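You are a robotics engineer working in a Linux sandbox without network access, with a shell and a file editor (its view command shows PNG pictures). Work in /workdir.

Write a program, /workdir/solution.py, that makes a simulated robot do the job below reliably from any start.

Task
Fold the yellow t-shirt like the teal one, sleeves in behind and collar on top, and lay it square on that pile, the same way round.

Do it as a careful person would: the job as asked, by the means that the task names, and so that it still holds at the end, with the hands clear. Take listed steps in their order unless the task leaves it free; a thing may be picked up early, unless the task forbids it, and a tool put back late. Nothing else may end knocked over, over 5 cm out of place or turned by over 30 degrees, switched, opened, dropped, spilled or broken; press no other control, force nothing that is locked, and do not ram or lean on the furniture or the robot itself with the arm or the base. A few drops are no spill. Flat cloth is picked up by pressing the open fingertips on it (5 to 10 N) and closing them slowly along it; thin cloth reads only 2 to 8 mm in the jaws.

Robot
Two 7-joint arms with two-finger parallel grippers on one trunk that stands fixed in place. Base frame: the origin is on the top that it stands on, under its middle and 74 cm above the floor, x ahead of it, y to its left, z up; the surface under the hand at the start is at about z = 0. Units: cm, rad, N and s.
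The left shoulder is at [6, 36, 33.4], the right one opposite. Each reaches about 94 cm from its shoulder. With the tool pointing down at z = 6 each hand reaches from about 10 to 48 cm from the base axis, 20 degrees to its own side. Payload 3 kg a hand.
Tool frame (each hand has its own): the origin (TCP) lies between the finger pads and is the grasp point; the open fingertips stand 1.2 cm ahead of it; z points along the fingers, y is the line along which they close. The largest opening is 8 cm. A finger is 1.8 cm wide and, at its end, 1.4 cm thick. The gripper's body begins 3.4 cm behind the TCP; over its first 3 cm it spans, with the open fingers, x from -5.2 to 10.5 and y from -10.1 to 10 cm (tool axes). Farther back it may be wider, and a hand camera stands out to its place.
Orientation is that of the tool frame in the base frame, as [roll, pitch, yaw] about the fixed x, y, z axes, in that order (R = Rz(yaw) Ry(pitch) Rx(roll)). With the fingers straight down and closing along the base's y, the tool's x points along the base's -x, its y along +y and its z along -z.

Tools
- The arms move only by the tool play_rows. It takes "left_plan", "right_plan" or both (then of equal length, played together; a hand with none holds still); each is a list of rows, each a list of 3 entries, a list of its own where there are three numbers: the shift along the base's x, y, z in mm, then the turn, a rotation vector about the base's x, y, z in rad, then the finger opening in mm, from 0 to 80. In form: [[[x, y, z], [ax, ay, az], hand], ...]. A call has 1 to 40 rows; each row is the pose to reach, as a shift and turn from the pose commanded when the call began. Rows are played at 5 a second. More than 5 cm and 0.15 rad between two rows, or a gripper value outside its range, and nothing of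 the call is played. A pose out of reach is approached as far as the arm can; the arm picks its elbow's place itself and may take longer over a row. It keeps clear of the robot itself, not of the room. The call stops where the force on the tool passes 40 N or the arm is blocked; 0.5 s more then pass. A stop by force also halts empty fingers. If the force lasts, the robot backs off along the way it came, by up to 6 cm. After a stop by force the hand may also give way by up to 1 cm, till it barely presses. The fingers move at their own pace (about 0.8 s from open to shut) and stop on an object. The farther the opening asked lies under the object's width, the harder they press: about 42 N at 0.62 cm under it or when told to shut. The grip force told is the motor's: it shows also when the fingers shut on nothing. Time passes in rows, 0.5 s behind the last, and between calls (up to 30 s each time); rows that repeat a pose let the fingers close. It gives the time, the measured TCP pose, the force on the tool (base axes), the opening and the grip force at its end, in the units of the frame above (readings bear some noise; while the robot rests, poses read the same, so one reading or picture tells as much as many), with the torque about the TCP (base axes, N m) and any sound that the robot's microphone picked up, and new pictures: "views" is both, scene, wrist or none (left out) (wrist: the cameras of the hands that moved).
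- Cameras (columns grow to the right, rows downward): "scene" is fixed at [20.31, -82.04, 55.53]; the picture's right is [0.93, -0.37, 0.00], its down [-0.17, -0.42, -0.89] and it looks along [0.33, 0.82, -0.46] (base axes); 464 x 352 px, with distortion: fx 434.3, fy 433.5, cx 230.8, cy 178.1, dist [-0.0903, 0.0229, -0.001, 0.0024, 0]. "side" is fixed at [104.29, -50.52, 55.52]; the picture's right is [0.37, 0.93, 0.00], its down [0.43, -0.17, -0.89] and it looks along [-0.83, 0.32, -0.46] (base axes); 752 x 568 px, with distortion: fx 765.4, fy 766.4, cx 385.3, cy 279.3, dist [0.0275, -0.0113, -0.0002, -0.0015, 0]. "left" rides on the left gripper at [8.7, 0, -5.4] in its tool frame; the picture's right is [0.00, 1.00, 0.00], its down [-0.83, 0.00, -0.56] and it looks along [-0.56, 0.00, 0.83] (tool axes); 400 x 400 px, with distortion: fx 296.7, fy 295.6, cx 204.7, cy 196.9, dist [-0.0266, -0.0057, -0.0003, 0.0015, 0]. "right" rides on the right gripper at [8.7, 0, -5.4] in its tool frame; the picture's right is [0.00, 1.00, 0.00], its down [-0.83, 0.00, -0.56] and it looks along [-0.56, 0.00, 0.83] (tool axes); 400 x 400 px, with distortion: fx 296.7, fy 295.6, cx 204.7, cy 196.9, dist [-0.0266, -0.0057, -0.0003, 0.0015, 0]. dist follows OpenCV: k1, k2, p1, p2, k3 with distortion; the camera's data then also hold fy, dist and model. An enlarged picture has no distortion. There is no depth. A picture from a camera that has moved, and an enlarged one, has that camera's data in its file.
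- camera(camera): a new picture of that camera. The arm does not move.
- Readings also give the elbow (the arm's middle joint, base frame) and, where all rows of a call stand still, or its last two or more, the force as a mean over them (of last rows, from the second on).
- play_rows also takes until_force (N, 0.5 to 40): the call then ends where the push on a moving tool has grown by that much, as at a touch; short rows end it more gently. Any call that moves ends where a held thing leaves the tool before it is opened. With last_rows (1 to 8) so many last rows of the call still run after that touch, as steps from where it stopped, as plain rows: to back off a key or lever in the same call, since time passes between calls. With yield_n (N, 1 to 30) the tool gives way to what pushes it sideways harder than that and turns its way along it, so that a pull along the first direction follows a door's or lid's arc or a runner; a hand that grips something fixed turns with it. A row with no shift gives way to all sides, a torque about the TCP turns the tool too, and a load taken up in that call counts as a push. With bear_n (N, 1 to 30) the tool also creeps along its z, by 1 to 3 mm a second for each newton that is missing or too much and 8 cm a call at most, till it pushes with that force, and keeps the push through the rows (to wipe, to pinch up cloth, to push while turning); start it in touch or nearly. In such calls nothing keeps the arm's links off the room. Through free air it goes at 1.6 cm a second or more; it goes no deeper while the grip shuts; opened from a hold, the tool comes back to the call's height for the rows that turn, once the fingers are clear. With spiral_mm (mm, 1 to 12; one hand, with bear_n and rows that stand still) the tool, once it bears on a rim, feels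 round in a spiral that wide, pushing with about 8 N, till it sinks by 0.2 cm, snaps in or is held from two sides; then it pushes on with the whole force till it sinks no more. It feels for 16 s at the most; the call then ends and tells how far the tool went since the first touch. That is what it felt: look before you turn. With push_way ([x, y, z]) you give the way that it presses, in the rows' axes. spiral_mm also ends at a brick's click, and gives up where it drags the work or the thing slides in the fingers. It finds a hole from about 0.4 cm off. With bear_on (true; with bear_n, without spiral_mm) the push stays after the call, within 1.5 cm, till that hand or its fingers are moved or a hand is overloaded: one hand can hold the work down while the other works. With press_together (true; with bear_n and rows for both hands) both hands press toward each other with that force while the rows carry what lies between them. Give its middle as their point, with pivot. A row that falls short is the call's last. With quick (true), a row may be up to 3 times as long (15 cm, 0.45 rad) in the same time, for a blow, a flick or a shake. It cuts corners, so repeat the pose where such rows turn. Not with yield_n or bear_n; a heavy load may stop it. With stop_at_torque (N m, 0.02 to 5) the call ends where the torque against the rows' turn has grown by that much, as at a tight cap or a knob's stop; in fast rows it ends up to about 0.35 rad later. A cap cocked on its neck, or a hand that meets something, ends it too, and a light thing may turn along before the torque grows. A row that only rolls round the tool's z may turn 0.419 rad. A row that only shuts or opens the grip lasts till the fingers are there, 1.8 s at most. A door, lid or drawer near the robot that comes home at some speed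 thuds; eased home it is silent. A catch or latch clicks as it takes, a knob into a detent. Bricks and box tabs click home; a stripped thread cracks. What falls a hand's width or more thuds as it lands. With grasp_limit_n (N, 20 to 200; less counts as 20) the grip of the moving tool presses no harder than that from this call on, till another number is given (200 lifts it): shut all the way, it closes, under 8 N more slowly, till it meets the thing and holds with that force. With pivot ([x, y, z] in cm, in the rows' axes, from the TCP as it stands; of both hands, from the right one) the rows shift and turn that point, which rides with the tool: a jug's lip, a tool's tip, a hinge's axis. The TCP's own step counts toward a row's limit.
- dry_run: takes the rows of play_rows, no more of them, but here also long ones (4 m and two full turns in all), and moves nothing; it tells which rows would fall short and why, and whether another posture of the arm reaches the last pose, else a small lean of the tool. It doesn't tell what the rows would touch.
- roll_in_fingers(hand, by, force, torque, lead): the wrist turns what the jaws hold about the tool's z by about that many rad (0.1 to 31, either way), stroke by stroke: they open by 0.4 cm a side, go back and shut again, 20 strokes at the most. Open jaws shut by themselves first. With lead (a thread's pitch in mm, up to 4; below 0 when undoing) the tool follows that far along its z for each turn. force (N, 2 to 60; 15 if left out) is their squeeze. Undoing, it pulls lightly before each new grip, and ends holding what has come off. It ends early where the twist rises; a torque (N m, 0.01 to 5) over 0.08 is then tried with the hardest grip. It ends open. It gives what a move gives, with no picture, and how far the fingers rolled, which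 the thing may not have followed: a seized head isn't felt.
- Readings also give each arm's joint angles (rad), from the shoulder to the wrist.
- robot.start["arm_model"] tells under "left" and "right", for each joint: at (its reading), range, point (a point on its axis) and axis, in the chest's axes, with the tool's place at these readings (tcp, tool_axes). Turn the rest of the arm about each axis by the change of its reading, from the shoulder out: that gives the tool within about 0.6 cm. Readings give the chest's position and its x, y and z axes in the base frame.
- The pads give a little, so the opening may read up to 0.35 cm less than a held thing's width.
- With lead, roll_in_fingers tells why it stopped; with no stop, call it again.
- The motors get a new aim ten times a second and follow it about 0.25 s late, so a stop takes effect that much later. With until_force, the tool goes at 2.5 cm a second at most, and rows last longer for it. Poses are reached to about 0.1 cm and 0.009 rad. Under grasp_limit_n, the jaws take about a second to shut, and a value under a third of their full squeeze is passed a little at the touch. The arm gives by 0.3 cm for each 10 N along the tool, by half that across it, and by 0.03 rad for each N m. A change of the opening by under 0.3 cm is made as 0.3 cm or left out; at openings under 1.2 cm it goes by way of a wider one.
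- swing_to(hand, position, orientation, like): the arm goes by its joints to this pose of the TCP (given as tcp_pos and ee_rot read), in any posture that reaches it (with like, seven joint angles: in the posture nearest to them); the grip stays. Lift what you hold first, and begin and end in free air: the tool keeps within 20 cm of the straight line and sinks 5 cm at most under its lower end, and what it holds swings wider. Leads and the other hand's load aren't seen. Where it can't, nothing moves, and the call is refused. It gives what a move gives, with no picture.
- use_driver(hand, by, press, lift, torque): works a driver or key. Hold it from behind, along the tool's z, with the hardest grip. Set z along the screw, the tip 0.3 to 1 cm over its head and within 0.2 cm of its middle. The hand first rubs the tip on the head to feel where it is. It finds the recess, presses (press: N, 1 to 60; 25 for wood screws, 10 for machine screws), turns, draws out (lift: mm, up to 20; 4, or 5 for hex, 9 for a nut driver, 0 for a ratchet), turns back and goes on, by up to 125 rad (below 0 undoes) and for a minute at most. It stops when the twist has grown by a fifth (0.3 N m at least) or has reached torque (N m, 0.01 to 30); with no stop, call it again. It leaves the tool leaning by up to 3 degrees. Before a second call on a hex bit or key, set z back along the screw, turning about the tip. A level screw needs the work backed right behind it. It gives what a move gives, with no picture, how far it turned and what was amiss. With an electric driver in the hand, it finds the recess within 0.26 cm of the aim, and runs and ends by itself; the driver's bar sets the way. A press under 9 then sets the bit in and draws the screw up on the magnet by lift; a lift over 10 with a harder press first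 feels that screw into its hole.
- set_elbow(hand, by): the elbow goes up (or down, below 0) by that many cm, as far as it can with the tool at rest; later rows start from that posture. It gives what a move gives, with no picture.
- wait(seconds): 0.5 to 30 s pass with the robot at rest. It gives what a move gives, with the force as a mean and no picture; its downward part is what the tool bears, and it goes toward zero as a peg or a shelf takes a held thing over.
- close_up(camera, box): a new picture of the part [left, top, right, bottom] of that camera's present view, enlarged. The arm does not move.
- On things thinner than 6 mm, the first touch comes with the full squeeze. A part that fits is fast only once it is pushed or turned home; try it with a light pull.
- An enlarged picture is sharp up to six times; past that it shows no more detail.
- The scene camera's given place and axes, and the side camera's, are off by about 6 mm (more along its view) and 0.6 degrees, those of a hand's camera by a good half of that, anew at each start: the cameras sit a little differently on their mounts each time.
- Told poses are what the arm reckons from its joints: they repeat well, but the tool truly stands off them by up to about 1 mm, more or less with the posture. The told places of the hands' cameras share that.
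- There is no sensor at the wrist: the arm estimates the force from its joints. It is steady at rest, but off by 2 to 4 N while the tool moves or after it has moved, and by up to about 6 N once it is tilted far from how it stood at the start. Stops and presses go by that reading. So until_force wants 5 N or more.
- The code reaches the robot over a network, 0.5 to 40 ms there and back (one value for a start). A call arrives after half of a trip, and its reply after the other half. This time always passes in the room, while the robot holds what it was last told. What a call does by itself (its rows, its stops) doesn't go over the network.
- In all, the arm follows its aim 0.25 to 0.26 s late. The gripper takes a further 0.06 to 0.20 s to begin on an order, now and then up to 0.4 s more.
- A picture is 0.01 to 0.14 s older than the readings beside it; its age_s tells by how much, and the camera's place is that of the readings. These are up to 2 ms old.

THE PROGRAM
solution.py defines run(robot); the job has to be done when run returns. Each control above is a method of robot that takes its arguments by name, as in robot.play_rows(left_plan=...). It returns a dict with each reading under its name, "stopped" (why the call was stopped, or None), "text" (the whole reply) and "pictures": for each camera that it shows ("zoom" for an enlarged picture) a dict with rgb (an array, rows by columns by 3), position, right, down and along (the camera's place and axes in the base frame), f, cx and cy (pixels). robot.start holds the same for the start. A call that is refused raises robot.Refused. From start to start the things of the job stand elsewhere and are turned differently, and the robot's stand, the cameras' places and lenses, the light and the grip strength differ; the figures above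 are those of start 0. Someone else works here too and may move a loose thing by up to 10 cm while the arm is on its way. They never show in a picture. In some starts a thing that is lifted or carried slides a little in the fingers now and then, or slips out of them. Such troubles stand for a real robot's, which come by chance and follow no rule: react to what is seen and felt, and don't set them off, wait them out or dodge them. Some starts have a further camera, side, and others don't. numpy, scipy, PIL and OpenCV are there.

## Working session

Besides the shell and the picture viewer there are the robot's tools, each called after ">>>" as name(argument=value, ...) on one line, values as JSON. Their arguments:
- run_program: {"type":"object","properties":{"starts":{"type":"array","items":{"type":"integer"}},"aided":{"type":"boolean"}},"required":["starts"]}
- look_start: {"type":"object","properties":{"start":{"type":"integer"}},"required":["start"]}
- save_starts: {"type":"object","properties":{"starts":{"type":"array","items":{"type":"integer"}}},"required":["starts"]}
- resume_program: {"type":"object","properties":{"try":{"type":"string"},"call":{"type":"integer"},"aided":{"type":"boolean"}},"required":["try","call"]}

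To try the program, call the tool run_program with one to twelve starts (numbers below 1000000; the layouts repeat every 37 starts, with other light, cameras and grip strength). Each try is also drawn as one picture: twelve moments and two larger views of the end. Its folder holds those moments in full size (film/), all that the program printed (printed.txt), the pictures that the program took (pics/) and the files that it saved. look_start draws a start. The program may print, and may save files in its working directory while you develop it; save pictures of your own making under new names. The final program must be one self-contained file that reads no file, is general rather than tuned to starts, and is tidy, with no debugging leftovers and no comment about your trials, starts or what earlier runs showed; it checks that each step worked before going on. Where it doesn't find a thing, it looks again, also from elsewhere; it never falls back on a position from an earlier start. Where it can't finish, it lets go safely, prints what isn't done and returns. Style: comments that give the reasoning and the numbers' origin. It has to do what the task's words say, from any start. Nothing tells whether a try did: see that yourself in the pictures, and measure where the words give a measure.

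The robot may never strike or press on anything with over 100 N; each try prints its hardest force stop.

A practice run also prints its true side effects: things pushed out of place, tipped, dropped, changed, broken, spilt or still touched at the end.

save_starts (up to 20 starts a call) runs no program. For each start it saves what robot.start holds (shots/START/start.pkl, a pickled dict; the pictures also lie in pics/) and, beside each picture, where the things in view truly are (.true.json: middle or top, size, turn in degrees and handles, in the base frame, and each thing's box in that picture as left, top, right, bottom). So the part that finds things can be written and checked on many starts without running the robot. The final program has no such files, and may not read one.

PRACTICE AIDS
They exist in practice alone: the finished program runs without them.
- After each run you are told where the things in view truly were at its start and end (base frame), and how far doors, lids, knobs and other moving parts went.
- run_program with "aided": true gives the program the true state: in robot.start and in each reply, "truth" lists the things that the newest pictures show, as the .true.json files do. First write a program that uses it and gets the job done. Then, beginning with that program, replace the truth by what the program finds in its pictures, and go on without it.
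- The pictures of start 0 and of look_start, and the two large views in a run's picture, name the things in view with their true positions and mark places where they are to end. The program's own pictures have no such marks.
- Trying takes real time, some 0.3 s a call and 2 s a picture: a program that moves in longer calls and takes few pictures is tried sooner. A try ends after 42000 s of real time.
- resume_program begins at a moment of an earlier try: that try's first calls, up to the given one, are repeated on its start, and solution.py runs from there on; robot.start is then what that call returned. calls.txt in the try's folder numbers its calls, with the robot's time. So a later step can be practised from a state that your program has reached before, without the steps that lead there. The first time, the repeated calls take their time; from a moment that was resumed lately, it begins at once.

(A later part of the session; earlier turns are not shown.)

```bash
cd /workdir && cat dev/c_plan.py dev/d_shirt.py dev/e_see.py
```

```text
RADII = np.array([9, 8, 8, 7, 6.5, 6.5, 6, 6, 7, 7, 6, 5, 4, 5.3, 4, 3, 2.5], np.float32)
TWISTS = (0, -0.5, 0.5, -1.0, 1.0, -1.57, 1.57)
TILTS = np.array([0, 0.25, -0.3, -0.55])
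PILE_HALF = np.array([11.45, 9.45])
PILE_TOP = 4.2


def links(hand, p):
    x, y, z = np.moveaxis(attitude(p.reshape(-1, 7)).as_matrix().reshape(*p.shape[:-1], 3, 3), -1, 0)
    tcp, shoulder = p[..., :3], np.append(BASE[hand], 33.4)
    flange = tcp - 20.7 * z
    out = direction((flange - shoulder) * [1, 1, 0])
    wrist = flange - 8.8 * direction(out - z * (out * z).sum(-1, keepdims=True))
    span, way = length(wrist - shoulder)[..., None], direction(wrist - shoulder)
    along = (32.66 ** 2 - 39.28 ** 2 + span ** 2) / (2 * span)
    up = [0, 0, 1] * (way * out).sum(-1, keepdims=True) - out * way[..., 2:]
    elbow = shoulder + along * way + np.sqrt((32.66 ** 2 - along ** 2).clip(0)) * direction(up)
    spheres = ([shoulder * [1, 1, t] + 0 * tcp for t in (0.25, 0.6, 1)]
               + [shoulder + t * (elbow - shoulder) for t in (0.33, 0.67, 1)]
               + [elbow + t * (wrist - elbow) for t in (0.25, 0.5, 0.75, 1)]
               + [flange, flange + 8 * z] + [tcp - 7 * z + t * y for t in (-6.5, 0, 6.5)] + [tcp - 6 * z + 8 * x, tcp - z])
    return np.stack(spheres, -2), span[..., 0]


def worry(margin):
    return np.exp(-np.maximum(margin, -8) / 1.2)


class Room:
    def __init__(self, ways, edges, pile, collar):
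        self.ways, self.edges, self.pile, self.collar = ways, edges, np.asarray(pile), collar

    def inside_edge(self, xy):
        return (self.edges - xy @ self.ways.T).min(-1)

    def off_pile(self, xy, z=0):
        beyond = abs((xy - self.pile) @ unit(self.collar + np.array([0, np.pi / 2])).T) - PILE_HALF
        beyond = np.concatenate([beyond, (0 * beyond[..., 0] + np.where(z > PILE_TOP, z - PILE_TOP, -99))[..., None]], -1)
        return length(beyond.clip(0)) + beyond.max(-1).clip(max=0)

    def off_robot(self, xy):
        return np.minimum.reduce([length(xy) - 5.5] + [length(xy - BASE[h]) - 9 for h in HANDS])

    def free(self, xy):
        return np.minimum.reduce([self.inside_edge(xy), self.off_pile(xy), self.off_robot(xy)])

    def over_pile(self, spheres):
        return (self.off_pile(spheres[..., 12:, :2], spheres[..., 12:, 2]) - RADII[12:].clip(max=3.5)).min(-1)

    def arm_cost(self, hand, poses, on_pile=False):
        spheres, span = links(hand, poses)
        margins = [span - 20, 72 - span,
                   10 * (2.86 - abs(poses[..., 3] - bearing(poses[..., :2] - BASE[hand]) + SIDE[hand] * 0.785)),
                   (length(spheres[..., :2]) - RADII).min(-1) - 1.5,
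                   (length(spheres[..., 10:, None, :] - spheres[..., None, :3, :]) - RADII[10:, None] - RADII[:3]).min((-1, -2)) + 0.5]
        if not on_pile:
            margins.append(self.over_pile(spheres) - 0.5)
        return spheres.astype(np.float32), worry(np.array(margins)).sum(0)

    def plan(self, tracks, twists=TWISTS, twist_cost=0.15, tilts=TILTS, on_pile=False):
        poses, spheres, cost = {}, {}, {}
        for hand, track in tracks.items():
            track = np.asarray(track, float)
            if track.shape[1] == 7:
                poses[hand], extra = track[:, None, None], 0
            else:
                yaw = np.unwrap(track[:, 3])[:, None] + twists
                yaw -= 2 * np.pi * np.rint((yaw - bearing(track[:, :2] - BASE[hand])[:, None] + SIDE[hand] * 0.785).mean(0) / (2 * np.pi))
                p = poses[hand] = np.zeros((*yaw.shape, len(tilts), 7))
                p[..., :3], p[..., 3] = track[:, None, None, :3], yaw[..., None]
                p[..., 4:6] = unit(p[..., 3]) * np.array(tilts)[:, None]
                p[..., :2] -= 1.2 * p[..., 4:6]
                extra = twist_cost * np.abs(twists)[:, None] + 0.2 * np.abs(tilts)
            spheres[hand], cost[hand] = self.arm_cost(hand, poses[hand], on_pile)
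            cost[hand] = cost[hand] + extra
        a, b = (spheres[h].reshape(len(spheres[h]), -1, 3) for h in HANDS)
        apart = np.sqrt(abs((a * a).sum(-1)[:, :, None] + (b * b).sum(-1)[:, None] - 2 * a @ b.transpose(0, 2, 1)))
        apart = apart.reshape(-1, *spheres['left'].shape[1:4], *spheres['right'].shape[1:4])
        gap = ((apart - RADII[:, None, None, None]).min(3) - RADII).min(-1)
        total = worry(gap) + cost['left'][..., None, None] + cost['right'][:, None, None]
        each = total.min((2, 4))
        overall = (each.mean(0) + each.max(0)) / 2
        i, j = np.unravel_index(overall.argmin(), overall.shape)
        chosen = total[:, i, :, j]
        ti, tj = np.unravel_index(chosen.reshape(len(chosen), -1).argmin(1), chosen.shape[1:])
        every = np.arange(len(chosen))
        pick = lambda h, twist, tilt: poses[h][every % len(poses[h]), twist, tilt]
        return overall[i, j], dict(left=pick('left', i, ti), right=pick('right', j, tj))


def gaps(a, b, first=0):
    return (length(a[..., first:, None, :] - b[..., None, first:, :]) - RADII[first:, None] - RADII[first:]).min((-1, -2))


def reach_cost(hand, points):
    xy = points[..., :2]
    radius = length(xy - BASE[hand])
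    farthest = 8.8 + np.sqrt(72 ** 2 - (points[..., 2] - 12.7) ** 2)
    return worry(radius - 19) + worry(farthest - radius) + worry(length(xy) - 14) + worry(length(xy - BASE[OTHER[hand]]) - 20)


FOLD = 9.45
SHOULDER = np.array([FOLD, -3.2])
SLEEVE = np.array([23.2, -11.7])
HEM = np.array([15.0, -41.7])
HALF_OUTLINE = np.array([(0, -1.3), (3, -1.1), (4.3, -0.7), (5.15, -0.15), (6.3, -1), (13.8, -4), (19.5, -7.2), (25.1, -11.4),
                         (19.9, -19.1), (16.3, -18), (16.3, -43), (0, -43)])


class Frame:
    def __init__(self, origin, angle, sign=1):
        self.origin, self.angle, self.sign = np.asarray(origin, float), angle, sign
        self.axes = np.array([sign * unit(angle - np.pi / 2), unit(angle)])

    def __call__(self, points):
        points = np.array(points, float)
        points[..., :2] = self.origin + points[..., :2] @ self.axes
        return points

    def local(self, xy):
        return (xy - self.origin) @ self.axes.T


def facing(first, a, b):
    """Tracks for two hands at points a and b (rows of x, y, z); hand `first` is at a."""
    a, b = np.broadcast_arrays(np.asarray(a, float), np.asarray(b, float))
    way = bearing(b - a)
    return {first: np.c_[a, way], OTHER[first]: np.c_[b, way + np.pi]}


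def patch(xs, ys):
    return np.array([(x, y) for x in xs for y in ys], float)


def swept(a, b):
    ends = along_edges(np.c_[np.broadcast_arrays(a[:, :2], b[:, :2])], 7)
    return np.linspace(ends[:, :2], ends[:, 2:], 7).reshape(-1, 2)


class Lay:
    """a, b: tracks; bare: (points, margin); loose: points; later: pairs of tracks by the same hands; free: by either"""

    def __init__(self, a, b, bare, loose, later=(), either=(), cost=0.0, signs=(1,)):
        self.a, self.b = np.array(a, float), np.array(b, float)
        self.swept = swept(self.a, self.b)
        self.bare, self.loose, self.later, self.either, self.cost, self.signs = bare, loose, later, either, cost, signs


def cone_lay(drag):
    return Lay([(0, 4 - drag, 51), (0, 37, 22)], [(0, -12, 75), (0, 0, 1.5)], [(patch((-4, 4), (-4, 8)), 2)], patch((-6, 6), (15, 30)))


def drag_tracks(span, drop, drag):
    run = drop - 2 + drag
    rows = np.array([(0, -run, drop + 2), (0, -0.47 * run, 0.5 * drop + 2), (0, -3.5, 6), (0, 0, 2.6)])
    return rows + [span / 2, 0, 0], rows - [span / 2, 0, 0]


def wide_lay(drag):
    a, b = drag_tracks(46, 33, drag)
    later = [(a[-1:], [(-4, -27, 1.5)]), ([(4, -27, 1.5)], b[-1:])]
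    bare = [(patch((-11, 0, 11), (-28, -20)), 0), (np.array([a[-1, :2], b[-1, :2]]), 2.5), (patch((-11, 0, 11), [0]), 0)]
    return Lay(a, b, bare, patch((-17, 17), (-31, -20, -10)), later, cost=0.06 * (15 - drag), signs=(1,))


def deep_lay(drag):
    a, b = drag_tracks(31, 44, drag)
    bare = [(np.array([(20, -25), (14, -34), (0, -15), (-15, -12)]), 0), (np.array([a[-1, :2], b[-1, :2], (20, -15.5)]), 2.5)]
    return Lay(a, b, bare, np.array([(-22, -29), (0, -32), (4, -44)]), [([(20, -15.5, 1.5)], b[-1:])], cost=0.06 * (15 - drag), signs=(1, -1))


def side_tracks(drag, points=(SHOULDER, HEM)):
    out = []
    for x, y in points:
        flap = max(x - FOLD, 0)
        out.append(np.array([(x - 33 - drag, y, 36), (x - 16 - drag / 2, y, 19), (x - 5, y, 6.5), (x - 0.3 * flap, y, 2.8 + 0.3 * flap),
                             (x - flap, y, 2.8 + 0.62 * flap), (x - 2 * flap, y, 2.7)]))
    return out


def far_tracks(points=(SLEEVE, HEM), fold=FOLD):
    return [np.array([(-fold - (x - fold) * across, y, 1.5 + max(x - fold, 2) * up + end) for across, up, end in
                      ((1, 0, 0), (0.7, 0.6, 0), (0, 0.85, 0), (-0.7, 0.5, 0.6), (-1, 0, 1.5))]) for x, y in points]


def half_tracks():
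    return [np.array([(x, -3, 1.5), (x, -22, 19), (x, -42, 3)]) for x in (7.8, -7.8)]


def side_lay(drag):
    return Lay(*side_tracks(drag), [(patch((-FOLD, 0, FOLD), np.linspace(-43, 0, 9)), 0.5), (np.array([SLEEVE, HEM]) * [-1, 1], 1.5)],
               patch([-16.3], np.linspace(-43, -5, 4)), [far_tracks()], [half_tracks()], 0.06 * (12 - drag), (1, -1))


def places(room, lays, hands=HANDS, count=24):
    spots = patch(np.arange(10, 66, 2.0), np.arange(-44, 45, 2.0))
    spots = spots[room.free(spots) > 3]
    found = []
    for lay in lays:
        middle = lay.bare[0][0].mean(0)
        for angle in np.radians(np.arange(0, 360, 10)):
            for sign in lay.signs:
                turned = Frame((0, 0), angle, sign)
                origins = spots - turned(middle)
                cost = lay.cost + sum(worry(room.free(origins[:, None] + turned(points)).min(1) - margin) for points, margin in lay.bare)
                near = cost < 6
                if not near.any():
                    continue
                origins, cost = np.c_[origins[near], np.zeros(near.sum())][:, None], cost[near]
                cost += 0.2 * worry(room.free(origins[..., :2] + turned(lay.loose)).min(1) / 4)
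                cost += worry(room.off_robot(origins[..., :2] + turned(lay.swept)).min(1) - 1)
                cost += 0.3 * worry(room.inside_edge(origins[..., :2] + turned([lay.a[-1, :2], lay.b[-1, :2]])).min(1) / 4 + 3)
                for hand in hands:
                    if direction(turned(lay.a[-1] - lay.b[-1])[:2])[1] * SIDE[hand] < -0.45:
                        continue
                    total = cost.copy()
                    for a, b in [(lay.a, lay.b), *lay.later]:
                        total += (reach_cost(hand, origins + turned(a)) + reach_cost(OTHER[hand], origins + turned(b))).max(1) / 2
                    for a, b in lay.either:
                        total += np.minimum(*((reach_cost(h, origins + turned(a)) + reach_cost(OTHER[h], origins + turned(b))).max(1) for h in HANDS)) / 2
                    found += [(total[i], cost[i], Frame(origins[i, 0, :2], angle, sign), hand, lay) for i in np.argsort(total)[:3:2]]
    rated = []
    for _, cost, frame, hand, lay in sorted(found, key=lambda f: f[0])[:count]:
        parts = [room.plan(facing(hand, frame(a), frame(b)))[0] for a, b in [(lay.a, lay.b), *lay.later]]
        parts += [min(room.plan(facing(h, frame(a), frame(b)))[0] for h in HANDS) for a, b in lay.either]
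        rated.append((cost + sum(parts), cost + sum(parts[1:]), frame, hand, lay, parts))
    return sorted(rated, key=lambda r: r[0])


def is_print(rgb):
    h, s, v = hsv(rgb)
    return ((h < 16) | (h > 345) | ((h > 85) & (h < 150))) & (s > 0.5) & (v > 0.1)


def is_red(rgb):
    h, s, v = hsv(rgb)
    return ((h < 16) | (h > 345)) & (s > 0.55) & (v > 0.1)


def is_shirt(rgb):
    return is_yellow(rgb) | is_print(rgb)


def unhidden(pic):
    v, u = np.indices(pic['rgb'].shape[:2])
    return ((v - pic['cy']) / pic['f'] < 0.24) | (abs(u - pic['cx']) / pic['f'] < 0.3)


def signed_distance(mask):
    return np.where(mask, ndimage.distance_transform_edt(mask) - 0.5, 0.5 - ndimage.distance_transform_edt(~mask))


class Shape:
    def __init__(self, pics, centre, test=is_shirt, z=0.5):
        self.grid = grid = Grid(centre, 45, 0.25)
        depths = []
        for pic in pics:
            vote = grid.sample(pic, np.where(test(pic['rgb']), 1, -1) * unhidden(pic), z)
            seen = abs(vote) > 1e-3
            if (vote > 0).any():
                nearest = ndimage.distance_transform_edt(~seen, return_distances=False, return_indices=True)
                blob = ndimage.binary_fill_holes(ndimage.binary_opening(vote[tuple(nearest)] > 0, iterations=2))
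                depths.append(np.where(ndimage.binary_closing(seen), signed_distance(blob) * grid.step, np.nan))
        low, high = (how.reduce(depths + [np.full_like(grid.xy[..., 0], np.nan)]) for how in (np.fmin, np.fmax))
        both = np.nan_to_num(low + np.minimum(high - low, 0.8) / 2, nan=-1)
        self.mask = ndimage.binary_fill_holes(largest(ndimage.gaussian_filter(both, 1) > 0))
        self.points = grid.xy[self.mask]
        self.area = len(self.points) * grid.step ** 2
        self.depth = signed_distance(self.mask) * grid.step
        self.red = grid.xy[self.mask & (sum(grid.sample(p, is_red(p['rgb']), z) for p in pics) > 0.5)]
        self.outline = np.zeros((0, 2))
        if self.area:
            ring = max(cv2.findContours(self.mask.astype(np.uint8), cv2.RETR_EXTERNAL, cv2.CHAIN_APPROX_NONE)[0], key=len)
            ring = ndimage.gaussian_filter1d(grid.origin + grid.step * ring[:, 0, ::-1], 1.0, axis=0, mode='wrap')
            self.outline = along_edges(ring if cv2.contourArea(ring.astype(np.float32), True) > 0 else ring[::-1], 0.25)

    def inside(self, xy):
        return self.grid.read(self.depth, np.asarray(xy, float))

    def extent(self, frame, across, ats, way):
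        """How far the cloth reaches along one of the frame's axes (`across`), at these places on the other axis."""
        local = frame.local(self.points)
        return np.array([way * (way * local[abs(local[:, 1 - across] - at) < 0.4, across]).max(initial=-99) for at in ats])

    def tip(self, near, way, reach=6):
        fit_for_pinch = (self.depth > 1.15) & (length(self.grid.xy - near) < reach)
        points = self.grid.xy[fit_for_pinch]
        return points[np.argmax(points @ way)] if len(points) else None

    def still_at(self, pic, spot):
        near = Grid(spot, 7, 0.5)
        rows = np.indices(pic['rgb'].shape[:2])[0]
        vote = near.sample(pic, np.where(is_shirt(pic['rgb']), 1, -1) * ((rows - pic['cy']) / pic['f'] < 0.22), 0.5)
        depth = self.inside(near.xy)
        wrong = [((sign * depth > 1.5) & (sign * vote < -0.5)).mean() for sign in (1, -1)]
        LOG('   still', np.round(wrong, 2))
        return wrong[0] < 0.1 and wrong[1] < 0.25

    def lobes(self):
        core = self.depth > min(4.5, 0.8 * self.depth.max())
        beyond, nearest = ndimage.distance_transform_edt(~core, return_indices=True)
        beyond = beyond * self.grid.step * (self.depth > 1.1)
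        found = []
        for _ in range(6):
            index = np.unravel_index(beyond.argmax(), beyond.shape)
            spot = self.grid.xy[index]
            found.append((beyond[index], spot, bearing(self.grid.xy[tuple(nearest[:, index[0], index[1]])] - spot)))
            beyond[length(self.grid.xy - spot) < 6] = 0
        return found

    def corners(self):
        ring, found = self.outline, []
        arm = np.arange(6, 45)
        for i in range(len(ring)):
            lines = []
            for part in (ring[(i + arm) % len(ring)], ring[(i - arm) % len(ring)]):
                middle = part.mean(0)
                spread, axes = np.linalg.eigh(np.cov((part - middle).T))
                lines.append((middle, axes[:, 1] * np.sign(axes[:, 1] @ (middle - ring[i])), np.sqrt(abs(spread[0]))))
            (p, u, rough_u), (q, v, rough_v) = lines
            angle = np.arccos(np.clip(u @ v, -1, 1))
            if not 0.95 < angle < 2.0 or self.inside(ring[i] + 3 * (u + v)) < 1:
                continue
            apex = p + u * np.linalg.solve(np.c_[u, -v], q - p)[0]
            flaw = rough_u + rough_v + 0.3 * length(apex - ring[i]) + 0.6 * abs(angle - 1.5)
            found.append((flaw, apex, direction(u + v)))
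        found.sort(key=lambda c: c[0])
        best = []
        for corner in found:
            if all(length(corner[1] - other[1]) > 6 for other in best):
                best.append(corner)
        return best


PILE_OUTLINE = np.array([(0, 10.3), (3, 10.5), (5, 11.1), (6.6, 9.9), (8.7, 9.1), (9.2, 8), (9, -2), (8.7, -9), (7.7, -10.7), (0, -11.4)])


def mirrored(half):
    return np.vstack([half, half[::-1] * [-1, 1]])


def along_edges(polygon, step=0.5):
    walked = np.r_[0, np.cumsum(length(np.diff(polygon, axis=0)))]
    return np.stack([np.interp(np.linspace(0, walked[-1], int(walked[-1] / step) + 2), walked, c) for c in polygon.T], -1)


def fit(shape, points, frame, slack=0.6):
    def misses(p):
        depth = shape.inside(Frame(p[:2], p[2] / 20, frame.sign)(points))
        return depth - np.clip(np.median(depth), -0.7, 0.7)
    found = optimize.least_squares(misses, [*frame.origin, 20 * frame.angle], loss='cauchy', f_scale=slack, max_nfev=40)
    return Frame(found.x[:2], found.x[2] / 20, frame.sign), found.fun


def find_pile(pics, near):
    shape = Shape(pics, near, is_teal, PILE_TOP - 0.4)
    if shape.area < 200:
        return None
    return find_folded(shape)[0]


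EDGE = along_edges(HALF_OUTLINE, 0.6)
COLLAR = mirrored(EDGE[(EDGE[:, 0] < 8.3) & (EDGE[:, 1] > -5)])
SHOULDER_EDGE = EDGE[(EDGE[:, 0] > 7) & (EDGE[:, 0] < 13) & (EDGE[:, 1] > -5)]
SLEEVE_EDGE = EDGE[(EDGE[:, 0] > 13) & (EDGE[:, 1] > -21)]


def rms(values):
    return float(np.sqrt(np.mean(np.square(values))))


def collars(shape):
    ring = shape.outline
    angles = bearing(np.roll(ring, -22, 0) - np.roll(ring, 22, 0)) - np.pi / 2
    frames = [Frame(p + 1.2 * unit(a), a) for p, a in zip(ring[::2], angles[::2])]
    rough = shape.inside([f(COLLAR) for f in frames]).std(1)
    minima = np.flatnonzero(rough == ndimage.minimum_filter1d(rough, 11, mode='wrap'))
    fits = [fit(shape, COLLAR, frames[i]) for i in minima[np.argsort(rough[minima])[:6]]]
    return sorted(((rms(miss), frame) for frame, miss in fits), key=lambda f: f[0])


class Side:
    """One side of the shirt's top; its frame's x points to that side."""

    def __init__(self, shape, collar, sign):
        self.frame = frame = Frame(collar.origin, collar.angle, sign)
        self.shoulder = rms(shape.inside(frame(SHOULDER_EDGE)) - np.median(shape.inside(frame(COLLAR)))) < 0.45
        own, miss = fit(shape, SLEEVE_EDGE, frame)
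        self.sleeve = rms(miss) < 0.35 and length(own([16, -11]) - frame([16, -11])) < 3.5 and abs(own.angle - frame.angle) < 0.3
        self.cuff = own(SLEEVE)


def find_top(shape):
    for misfit, collar in collars(shape):
        sides = [Side(shape, collar, sign) for sign in (1, -1)]
        if misfit < 0.27 and any(s.sleeve for s in sides) or misfit < 0.18 and all(s.shoulder for s in sides):
            LOG('top', round(misfit, 2), collar.origin.round(1), round(np.degrees(collar.angle)), [(s.shoulder, s.sleeve) for s in sides])
            return sides
    return []


def find_folded(shape):
    middle, _, degrees = cv2.minAreaRect(shape.outline.astype(np.float32))
    fits = [fit(shape, along_edges(mirrored(PILE_OUTLINE)), Frame(middle, np.radians(degrees + 90 * k), 1)) for k in range(4)]
    return sorted(((np.minimum(miss ** 2, 2).mean(), frame) for frame, miss in fits), key=lambda f: f[0])
```

```bash
cd /workdir && cat dev/f_moves.py dev/x6.py
```

```text
class Setback(Exception):
    pass


class NoWay(Setback):
    pass


def changed(p, z=None, grip=None):
    p = np.array(p, float)
    if z is not None:
        p[2] = z
    if grip is not None:
        p[6] = grip
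    return p


def swing(start, goal, base, t):
    """A pose between two, round the arm's own base."""
    p = start + t * (goal - start)
    a, b = start[:2] - base, goal[:2] - base
    p[:2] = base + (length(a) + t * (length(b) - length(a))) * unit(bearing(a) + t * wrap(bearing(b) - bearing(a)))
    p[6] = goal[6]
    return p


def carried(hand, a0, b0, a, b):
    """Tracks from the grips a0, b0 up and over to the lay a, b; the hands keep their distance and never cross."""
    t = np.array([0, 0.33, 0.67])[:, None]
    d0, d1 = (SIDE[hand] * (p - q)[:2] for p, q in ((a0, b0), (a[0], b[0])))
    turn0, turn1 = (np.pi / 2 + wrap(bearing(d) - np.pi / 2) for d in (d0, d1))
    half = SIDE[hand] * (length(d0) + t * (length(d1) - length(d0))) / 2 * unit(turn0 + t[:, 0] * (turn1 - turn0))
    middle = ((a0 + b0) * (1 - t) + (a[0] + b[0]) * t)[:, :2] / 2
    z = [23, 0.9 * a[0, 2], a[0, 2]]
    return np.vstack([a0, np.c_[middle + half, z], a]), np.vstack([b0, np.c_[middle - half, z], b])


PARK = {h: pose((32, 48 * SIDE[h]), 42, -SIDE[h] * 0.8, grip=80) for h in HANDS}


class Worker:
    def __init__(self, robot):
        self.arms = Arms(robot)
        self.holding = set()
        self.room = None
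        self.touched = False

    def routes(self, goal):
        now = {h: self.arms.now(h) for h in goal}
        free = [h for h in goal if h not in self.holding]
        up = {h: changed(p, max(p[2], 14)) if h in free else p for h, p in now.items()}

        def leg(a, b):
            return [{h: swing(a[h], b[h], BASE[h], t) for h in a} for t in (0.34, 0.67, 1)]

        first = [up] if any(now[h][2] < 13 for h in free) else []
        yield first + leg(up, goal)
        for radius, out, z in ((40, 0.15, 28), (36, 0.45, 38), (55, 0, 45)):
            via = {h: swing(up[h], goal[h], BASE[h], 0.5) for h in goal}
            for h in free:
                via[h][:2] = BASE[h] + radius * unit(bearing(via[h][:2] - BASE[h]) + SIDE[h] * out)
                via[h][2], via[h][4:6] = z, 0
            yield first + leg(up, via) + leg(via, goal)
        if len(free) == 2:
            for h in free:
                via = dict(up, **{h: goal[h]})
                yield first + leg(up, via) + leg(via, goal)

    def clear(self, stops):
        paths = self.arms.paths(stops)
        spheres = [links(h, np.array(paths.get(h, [self.arms.now(h)])))[0] for h in HANDS]
        gap = gaps(*spheres, first=11).min()
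        if gap < 0.3: LOG('   hands meet', round(gap, 1))
        return gap > 0.3

    def route(self, goal, then=()):
        for way in self.routes(goal):
            if self.clear([*way, *then]):
                short = self.arms.falls_short([*way, *then])
                if short is None:
                    return way
                if short > len(way) + 1:
                    break
        return None

    def move(self, *stops, **options):
        if not self.arms.move(*stops, **options):
            raise Setback(self.arms.reading['stopped'] or 'an arm fell short')

    def go(self, goals, **options):
        for goal in goals:
            way = self.route(goal)
            if way:
                return self.move(*way, **options)
        raise NoWay('no way to look from')

    def views(self, hand, target, height, other):
        radial = bearing(target - BASE[hand]) - SIDE[hand] * 0.785
        offsets = np.vstack([[0, 0], *(r * unit(np.arange(6) * np.pi / 3) for r in (11, 22))])
        eyes = np.array([(*(target + o), height) for o in offsets for _ in range(5)])
        poses = np.array([camera_pose(eye, [*target, 0], yaw=radial + 0.9 * (k % 5 - 2)) for k, eye in enumerate(eyes)])
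        spheres, cost = self.room.arm_cost(hand, poses)
        theirs = links(OTHER[hand], other)[0]
        seen = np.c_[target + np.vstack([[0, 0], 13 * unit(np.arange(6) * np.pi / 3)]), np.zeros(7)]
        sight = np.linspace(eyes[:, None], seen, 8).transpose(1, 0, 2, 3).reshape(len(eyes), -1, 1, 3)
        cost += worry(gaps(spheres, theirs) - 2) + 0.5 * worry((length(sight - theirs) - RADII).min((1, 2)) / 2)
        now = self.arms.now(hand)
        cost += 0.012 * length(eyes[:, :2] - target) + 0.003 * length(poses[:, :3] - now[:3]) + 0.05 * abs(poses[:, 3] - now[3])
        return poses[np.argsort(cost)[:6]]

    def watch(self, hand, target, height=46, tag=''):
        self.go([{hand: p} for p in self.views(hand, target, height, self.arms.now(OTHER[hand]))], views='wrist')
        self.truth = LOG.truth(self.arms.reading, 'WATCH ' + tag)
        return [self.arms.reading['pictures'][hand]]

    def look(self, target, tag=''):
        goals = [{h: camera_pose(np.array([target[0] * 0.5 + ahead, target[1] * 0.6 + apart * SIDE[h], 56]), [*target, 0]) for h in HANDS}
                 for ahead, apart in ((15, 27), (22, 30), (18, 36))]
        self.go(goals, views='wrist')
        self.truth = LOG.truth(self.arms.reading, 'LOOK ' + tag)
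        return [self.arms.reading['pictures'][h] for h in HANDS]

    def take(self, shape, options, hands, opening=30, z=1.7, tag='', **planning):
        """options: (cost, tracks, info). The tracks' first row is where `hands` pinch. Gives the other rows as stops."""
        rated = [(cost + extra, poses, info) for cost, tracks, info in options for extra, poses in [self.room.plan(tracks, **planning)]]
        return self.take_planned(shape, rated, hands, opening, z, tag)

    def take_planned(self, shape, rated, hands, opening, z, tag=''):
        for cost, poses, info in sorted(rated, key=lambda r: r[0])[:14]:
            stops = [{h: p[k] for h, p in poses.items()} for k in range(len(poses['left']))]
            above = {h: changed(p, 12, opening) if h in hands else p for h, p in stops[0].items()}
            way = self.route(above, stops)
            LOG(tag, 'cost', round(cost, 2), 'ok' if way else 'NO')
            if way:
                break
        else:
            raise NoWay('no arm path for the next step')
        if not hands:
            self.move(*way)
            return stops[1:], info
        self.move(*way, views='wrist')
        for h in hands:
            if not shape.still_at(self.arms.reading['pictures'][h], stops[0][h][:2]):
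                raise Setback('the shirt was moved')
        z += PINCH_DZ
        low = {h: changed(stops[0][h], z, opening) for h in hands}
        self.touched = True
        self.move({h: changed(p, z + 3) for h, p in low.items()}, dict(low, speed=6))
        self.arms.play({h: [p] * 2 + [changed(p, grip=0)] * 2 for h, p in low.items()}, bear_n=7, push_way=[0, 0, -1])
        self.holding |= set(hands)
        if min(self.arms.width(h) for h in hands) < 0.1:
            raise Setback('a pinch caught nothing')
        return stops[1:], info

    def release(self, hands, opening=35):
        now = {h: self.arms.now(h) for h in hands}
        self.arms.move({h: changed(p, grip=opening) for h, p in now.items()}, {h: changed(p, max(p[2] + 4, 13.5), opening) for h, p in now.items()})
        self.holding -= set(hands)


def at_speed(stops, speed):
    return [dict(stop, speed=speed) for stop in stops]


def widened(track, span):
    """A drag lay's track with the hands this far apart."""
    return np.c_[np.full(len(track), np.sign(track[0, 0]) * span / 2), track[:, 1:]]


SITES = dict(cone=lambda: [cone_lay(0)], wide=lambda: [wide_lay(d) for d in (3, 9, 15)],
             deep=lambda: [deep_lay(d) for d in (3, 9, 15)], side=lambda: [side_lay(d) for d in (3, 8, 12)])


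class Job(Worker):
    def __init__(self, robot):
        super().__init__(robot)
        self.found = {}
        self.centre = None
        self.forget()
        self.cones = self.side_lays = 0

    def forget(self):
        self.stage, self.tips, self.face_up, self.berth, self.flap_on_top = 'open', [], False, None, False

    def sites(self, kind, hands=HANDS):
        if (kind, hands) not in self.found:
            self.found[kind, hands] = places(self.room, SITES[kind](), hands, 60 if kind == 'side' else 20)
        return self.found[kind, hands]

    def survey(self):
        self.move({h: camera_pose(np.array([33, 24 * SIDE[h], 72]), [40, 24 * SIDE[h], 0]) for h in HANDS}, views='wrist')
        pics = [self.arms.reading['pictures'][h] for h in HANDS]
        LOG.truth(self.arms.reading, 'SURVEY')
        ways, edges = find_table(pics)
        pile = min((r for h, p in zip(HANDS, pics) for r in [find_pile([p], (35, 28 * SIDE[h]))] if r), key=lambda r: r[0])[1]
        self.room = Room(ways, edges, pile.origin, pile.angle)
        LOG('room', edges, pile.origin.round(1), round(np.degrees(pile.angle)))
        self.sites('wide')
        return max((Shape(pics, (35, y)) for y in (-20, 25)), key=lambda shape: shape.area)

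    def see_shirt(self):
        for _ in range(2):
            shape = Shape(self.look(self.centre, self.stage), self.centre)
            if shape.area < 100:
                return self.survey()
            before, self.centre = self.centre, shape.points.mean(0)
            if length(self.centre - before) < 15:
                break
        LOG('area', round(shape.area), 'red', len(shape.red))
        return shape

    def carry_cost(self, a, b):
        return 0.3 * worry(self.room.off_robot(swept(a[1:5], b[1:5])).min()) + 0.003 * length(a[4] - a[1])

    def hang_out(self, shape=None, spot=None, heading=None):
        if shape:
            holder = min(HANDS, key=lambda h: self.room.plan({h: [(*spot, 1.5, heading)], OTHER[h]: [PARK[OTHER[h]]]})[0]
                         + reach_cost(h, np.array([*spot, 30])))
            start = np.append(spot, 1.5)
        else:
            holder, = self.holding
            start, heading = self.arms.now(holder)[:3], self.arms.now(holder)[3]
        options = []
        for _, cost, frame, _, lay, _ in self.sites('cone', (holder,)):
            a = frame(lay.a)
            middle = [bearing(xy[:2] - BASE[holder]) - SIDE[holder] * 0.785 for xy in (start, a[0])]
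            h0, h1 = middle + wrap(np.array([heading, frame.angle + np.pi]) - middle)
            track = [(*start, h0), (*(start[:2] + 4 * unit(heading)), max(24, start[2]), h0), (*(a[0, :2] + start[:2]) / 2, 50, (h0 + h1) / 2),
                     (*a[0, :2], 54, h1), (*a[0], h1), (*a[1], h1)]
            options.append((cost, {holder: track, OTHER[holder]: [PARK[OTHER[holder]]]}, frame))
        twists = (0, -0.5, 0.5, -1, 1, np.pi) if shape else (0,)
        stops, frame = self.take(shape, options, [holder] if shape else [], 28, 1.8, 'CONE', twists=twists)
        self.forget()
        self.cones += 1
        self.centre = frame([0, 15])
        self.move(*stops)
        free, held = OTHER[holder], self.arms.now(holder)[:3]
        shape = Shape(self.watch(free, frame([0, 6]), 40, 'cone'), frame([0, 6]))
        points = shape.grid.xy[shape.depth > 1.0]
        points = points[(length(points - frame([0, 4])) < 20) & (self.room.free(points) > 1)]
        if not len(points):
            raise Setback('the trailing tip is not on the bare table')
        tip = np.append(points[length(points - held[:2]).argmax()], 1.5)
        self.spread(shape, 'wide', {free: [(tip, held), (held, tip)], holder: [(held, tip), (tip, held)]}, free)

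    def spread(self, shape, kind, grips, free=None):
        options = []
        for _, cost, frame, hand, lay, _ in self.sites(kind):
            p, q = grips[hand][0]
            chord = length(p - q)
            span = max(chord, 46) if free and STRETCH else chord
            a, b = (frame(np.vstack([widened(t[:1], chord), widened(t, span)])) for t in (lay.a, lay.b))
            a, b = carried(hand, p, q, a, b)
            options.append((cost + self.carry_cost(a, b), facing(hand, a, b), (frame, span, chord)))
        stops, (frame, span, chord) = self.take(shape, options, [free] if free else HANDS, tag=kind.upper())
        self.forget()
        self.centre = frame([0, -16])
        LOG('lay', kind, 'chord', round(chord, 1), frame.origin.round(), round(np.degrees(frame.angle)), frame.sign)
        self.move(*stops[:4])
        out = {h: np.append(direction(stops[3][h][:2] - stops[3][OTHER[h]][:2]), np.zeros(5)) for h in HANDS}
        if span > chord:
            self.arms.move(dict({h: stops[3][h] + out[h] * (49 - chord) / 2 for h in HANDS}, speed=2), until_force=6)
            slack = span - (length(self.arms.now('left')[:3] - self.arms.now('right')[:3]) - 1.5)
            LOG('stretched to', round(span - slack + 1.5, 1))
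            stops = [{h: stop[h] - out[h] * slack / 2 for h in HANDS} for stop in stops]
        LOG.truth(self.arms.picture_reply('left'), 'HANG')
        self.move(*at_speed(stops[4:7], LAY_SPEED), *at_speed(stops[7:], 12))
        self.tips = [self.arms.now(h)[:2] for h in HANDS]
        self.release(HANDS)

    def side_grips(self, shape, side, corners):
        """How rough the hold is, where the shoulder and the hem are to be pinched, and whether that side lies folded over."""
        frame = side.frame
        folded = self.flap_on_top and frame.sign == self.berth.sign
        if not (side.shoulder or folded):
            return None
        x = FOLD - 1.2 * folded
        top = frame([x, shape.extent(frame, 1, [x], 1)[0] - 1.4])
        near = frame(HEM - [6.5 * folded, 0])
        rough = 1.2
        clean = [apex + 1.8 * inward for flaw, apex, inward in corners if flaw < 0.8 and length(apex - near) < 6]
        let_go = [tip for tip in self.tips if length(tip - near) < 10]
        if clean and not folded:
            hem, rough = clean[0], 0
        else:
            hem = shape.tip((let_go or [near])[0], frame.axes[0] - frame.axes[1], 7)
            rough = 0.9 if folded else 1.2 if let_go else 1.5
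        if hem is None or min(self.room.free(top), self.room.free(hem)) < 0.5:
            return None
        local = np.array([frame.local(top), frame.local(hem)])
        local[1, 0] = HEM[0] if not rough else x if folded else np.clip(local[1, 0], FOLD, HEM[0])
        local[1, 1] = local[0, 1] - np.sqrt(length(top - hem) ** 2 - (local[1, 0] - x) ** 2)
        LOG('  side', frame.sign, 'rough', rough, 'folded', folded, local.round(1).tolist(), 'seen', frame.local(hem).round(1))
        return rough, np.append(top, 1.5), np.append(hem, 1.5), local, folded

    def lay_on_side(self, shape, sides, corners):
        face_up = self.face_up or len(shape.red) > 25
        options = []
        for side in sides:
            grips = self.side_grips(shape, side, corners)
            if not grips:
                continue
            rough, top, hem, local, folded = grips
            for _, cost, berth, hand, lay, _ in self.sites('side'):
                flips = berth.sign != side.frame.sign
                ends_up, flap_on_top = face_up != flips, flips != folded
                more = 1 if ends_up else 0 if flap_on_top else 2
                a, b = carried(hand, top, hem, *map(berth, side_tracks(12 - lay.cost / 0.06, local)))
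                options.append((cost + 0.8 * more + 1.5 * rough + self.carry_cost(a, b), facing(hand, a, b), (berth, ends_up, flap_on_top)))
        if not options:
            raise NoWay('no shoulder and hem corner to take')
        stops, result = self.take(shape, sorted(options, key=lambda o: o[0])[:36], HANDS, tag='SIDE', twist_cost=0.4)
        berth = result[0]
        self.forget()
        self.side_lays += 1
        self.centre = berth([-3, -20])
        LOG('berth', berth([0, -21.5]).round(), round(np.degrees(berth.angle)), berth.sign, 'was up', face_up, 'ends up, flap on top', result[1:])
        self.move(*stops[:4])
        LOG.truth(self.arms.picture_reply('left', 'right'), 'HANG')
        self.move(*at_speed(stops[4:6], LAY_SPEED), *at_speed(stops[6:], 10))
        self.release(HANDS)
        self.berth, self.face_up, self.flap_on_top = result
        self.stage = 'side' if self.flap_on_top and not self.face_up else 'open'

    def open_out(self, shape):
        sides, corners = find_top(shape), shape.corners()
        LOG('corners', [(round(f, 2), p.round(1).tolist()) for f, p, u in corners[:4]])
        corners = [c for c in corners if all(length(c[1] - s.cuff) > 11 for s in sides if s.sleeve)]
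        try:
            if sides and self.side_lays < 4 * self.cones:
                return self.lay_on_side(shape, sides, corners)
        except NoWay as why:
            LOG(why)
        for flaw, apex, inward in corners:
            hem = apex + 1.8 * inward
            for tip in self.tips:
                cuff = shape.tip(tip, direction(tip - shape.points.mean(0)))
                if flaw < 0.8 and cuff is not None and 24 < length(cuff - hem) < 37 and min(self.room.free(cuff), self.room.free(hem)) > 1:
                    try:
                        return self.spread(shape, 'deep', {h: [(np.append(cuff, 1.5), np.append(hem, 1.5))] for h in HANDS})
                    except NoWay as why:
                        LOG(why)
        lobes = [lobe for lobe in shape.lobes() if self.room.free(lobe[1]) > 1.5]
        if shape.area < 600 and not self.cones:
            lobes = sorted((l for l in lobes[1:] if l[0] > 0.8 * lobes[1][0]), key=lambda l: length(l[1] - lobes[0][1])) + lobes
        tips = [(s.cuff, bearing(s.frame([0, -25]) - s.cuff)) for s in sides if s.sleeve and self.room.free(s.cuff) > 1.5]
        for spot, heading in tips + [lobe[1:] for lobe in lobes]:
            try:
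                return self.hang_out(shape, spot, heading)
            except NoWay as why:
                if self.holding:
                    raise
        raise Setback('nothing to take hold of')

    def fold_far_side(self, shape):
        far = [s for s in find_top(shape) if s.frame.sign != self.berth.sign and s.sleeve]
        if not far or len(shape.red) > 25:
            LOG('far sleeve not flat or face up')
            return False
        frame = far[0].frame
        ys = np.arange(-36, -5, 2.0)
        slope, _ = np.polyfit(ys, shape.extent(frame, 0, ys, -1), 1)
        frame = Frame(frame.origin, frame.angle - frame.sign * np.arctan(slope), frame.sign)
        near = -shape.extent(frame, 0, ys, -1)
        cuff = shape.tip(far[0].cuff, frame.axes[0] + 0.15 * frame.axes[1], 3)
        hem = shape.tip(frame(HEM), frame.axes[0] - frame.axes[1], 9)
        LOG('near edge', near.round(1).tolist(), 'slope', round(slope, 3), 'hem', None if hem is None else frame.local(hem).round(1), 'cuff', frame.local(cuff).round(1),
            'bottom', shape.extent(frame, 1, np.arange(-8, 15, 3), -1).round(1).tolist())
        if hem is None or np.ptp(near) > 2 or abs(near.mean() - FOLD) > 1.6 or length(frame.local(hem) - HEM) > (3 if self.side_lays < 3 else 7):
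            return False
        fold = FOLD - 0.3 - 0.5 * (near.mean() - FOLD)
        a, b = (frame(t * [-1, 1, 1]) for t in far_tracks([frame.local(cuff), frame.local(hem)], fold))
        stops, _ = self.take(shape, [(0, facing(h, a, b), h) for h in HANDS], HANDS, 28, tag='FAR')
        self.stage, self.centre = 'strip', frame([0, -21])
        self.move(*at_speed(stops, 13))
        self.release(HANDS)
        return True

    def fold_in_half(self, shape):
        misfit, frame = min(collars(shape), key=lambda c: c[0] + abs(wrap(c[1].angle - self.berth.angle)) / 2)
        ys = np.arange(-36, -5, 2.0)
        slope, _ = np.polyfit(ys, shape.extent(frame, 0, ys, 1) + shape.extent(frame, 0, ys, -1), 1)
        frame = Frame(frame.origin, frame.angle - np.arctan(slope / 2))
        right, left = shape.extent(frame, 0, ys, 1), shape.extent(frame, 0, ys, -1)
        middle = (right + left).mean() / 2
        bottom = shape.extent(frame, 1, middle + np.arange(-8, 9, 2), -1)
        LOG('strip', round(misfit, 2), 'widths', (right - left).round(1).tolist(), 'middle', round(middle, 1), 'bottom', bottom.round(1).tolist())
        if misfit > 0.3 or abs(right - left - 2 * FOLD).max() > 3.5:
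            return False
        ends = []
        for x in middle + np.array([7.5, -7.5]):
            start = shape.extent(frame, 1, [x], 1)[0] - 1.5
            r = start + 22
            ends.append(frame([(x, start - 2 * r * t, z) for t, z in ((0, 1.5), (0.2, 0.6 * r), (0.5, 0.88 * r), (0.8, 0.6 * r), (1, 3.6))]))
        stops, _ = self.take(shape, [(0, facing(h, *ends), h) for h in HANDS], HANDS, 36, 2.1, 'HALF')
        self.stage, self.centre = 'packet', frame([0, -33])
        self.move(*at_speed(stops, 16))
        self.release(HANDS, 36)
        return True

    def transfer(self, shape):
        fits = find_folded(shape)
        frame = min(fits, key=lambda f: abs(wrap(f[1].angle - self.berth.angle - np.pi)))[1]
        local = frame.local(shape.points)
        LOG('packet', [round(f[0], 2) for f in fits], np.ptp(local, axis=0).round(1), 'widths',
            (shape.extent(frame, 0, range(-9, 9, 3), 1) - shape.extent(frame, 0, range(-9, 9, 3), -1)).round(1).tolist())
        opening, inset, drag = TRANSFER
        grip = shape.extent(frame, 1, [0], -1)[0] + inset
        pile, reach, head = Frame(self.room.pile, self.room.collar), 11.3 - grip, frame.angle
        lift = frame([(0, grip, 2), (0, grip + 3, 13), (0, grip + 10, 29)])
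        lay = pile([(0, 11.3 - t, PILE_TOP + z) for t, z in ((-drag, reach + 1), (4 - drag / 2, reach - 6), (reach - 7, 8), (reach, 2.8))])
        rated = []
        for turn in wrap(pile.angle - head) + np.array([0, 2 * np.pi, -2 * np.pi]):
            if abs(turn) > 5.5:
                continue
            way = [np.append(lift[-1] + t * (lay[0] + [0, 0, 3] - lift[-1]), head + t * turn) for t in (0.33, 0.67, 1)]
            track = np.vstack([np.c_[lift, [head] * 3], way, np.c_[lay, [head + turn] * 4]])
            for h in HANDS:
                for tilt in (0, 0.3, -0.3, 0.55, -0.55):
                    for twist in (np.pi / 2, -np.pi / 2):
                        cost, poses = self.room.plan({h: track, OTHER[h]: [PARK[OTHER[h]]]}, [twist], 0, [tilt], True)
                        rated.append((cost + abs(tilt) + 0.05 * abs(turn), poses, (h, round(turn, 1), tilt, round(twist, 1))))
        hand = min(rated, key=lambda r: r[0])[2][0]
        stops, info = self.take_planned(shape, [r for r in rated if r[2][0] == hand], [hand], opening, 2.6, 'TRANSFER')
        LOG('transfer', info, 'variant', TRANSFER)
        self.stage, self.centre = 'placed', pile.origin
        self.move(*at_speed(stops[:2], 15), views='both')
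        self.move(*at_speed(stops[2:5], 18), views='both')
        self.move(*at_speed(stops[5:], 12), views='both')
        self.release([hand], opening)
        self.watch(hand, pile.origin, 42, 'END')
        self.arms.picture('scene')
        return True

    def recover(self):
        self.holding = {h for h in self.holding if self.arms.width(h) > 0.1}
        empty = [h for h in HANDS if h not in self.holding and self.arms.now(h)[2] < 13]
        if self.holding and max(self.arms.now(h)[2] for h in self.holding) < 12:
            self.release(HANDS)
        elif len(self.holding) == 2:
            self.release([min(HANDS, key=lambda h: self.room.free(self.arms.now(h)[:2]))])
        elif empty:
            self.release(empty)
        if self.holding:
            self.hang_out()

    def run(self):
        shape = self.survey()
        self.centre = shape.points.mean(0)
        setbacks = 0
        steps = dict(side=self.fold_far_side, strip=self.fold_in_half, packet=self.transfer)
        while self.arms.reading['time_s'] < (230 if self.stage == 'open' else 300):
            try:
                if self.holding:
                    self.recover()
                elif self.stage == 'open' or not steps[self.stage](shape):
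                    if self.stage not in ('open', 'side'):
                        return
                    self.open_out(shape)
            except Setback as why:
                LOG('SETBACK', why)
                setbacks += 1
                if setbacks > 6:
                    return self.release(HANDS)
                if self.holding:
                    continue
            if self.stage == 'placed':
                return
            shape = self.see_shirt()


def picture_reply(self, *cameras):
    return [self.robot.camera(camera=c) for c in cameras][-1]


Arms.picture_reply = picture_reply


def run(robot):
    global STRETCH, PINCH_DZ, LAY_SPEED, TRANSFER
    k = STARTS.index(START)
    STRETCH, PINCH_DZ, LAY_SPEED = k % 4 < 3, (0, -0.35)[k % 2], (18, 24)[k // 2 % 2]
    TRANSFER = ((40, 1.3, 6), (60, 2.2, 6), (50, 1.5, 12))[k % 3]
    LOG('variant', STRETCH, PINCH_DZ, LAY_SPEED, TRANSFER)
    try:
        Job(robot).run()
    except Exception:
        import traceback
        LOG('FAILED', traceback.format_exc()[-900:])


STARTS = [0, 31, 4, 7, 9, 11, 12, 14, 2, 21, 5, 13]
```

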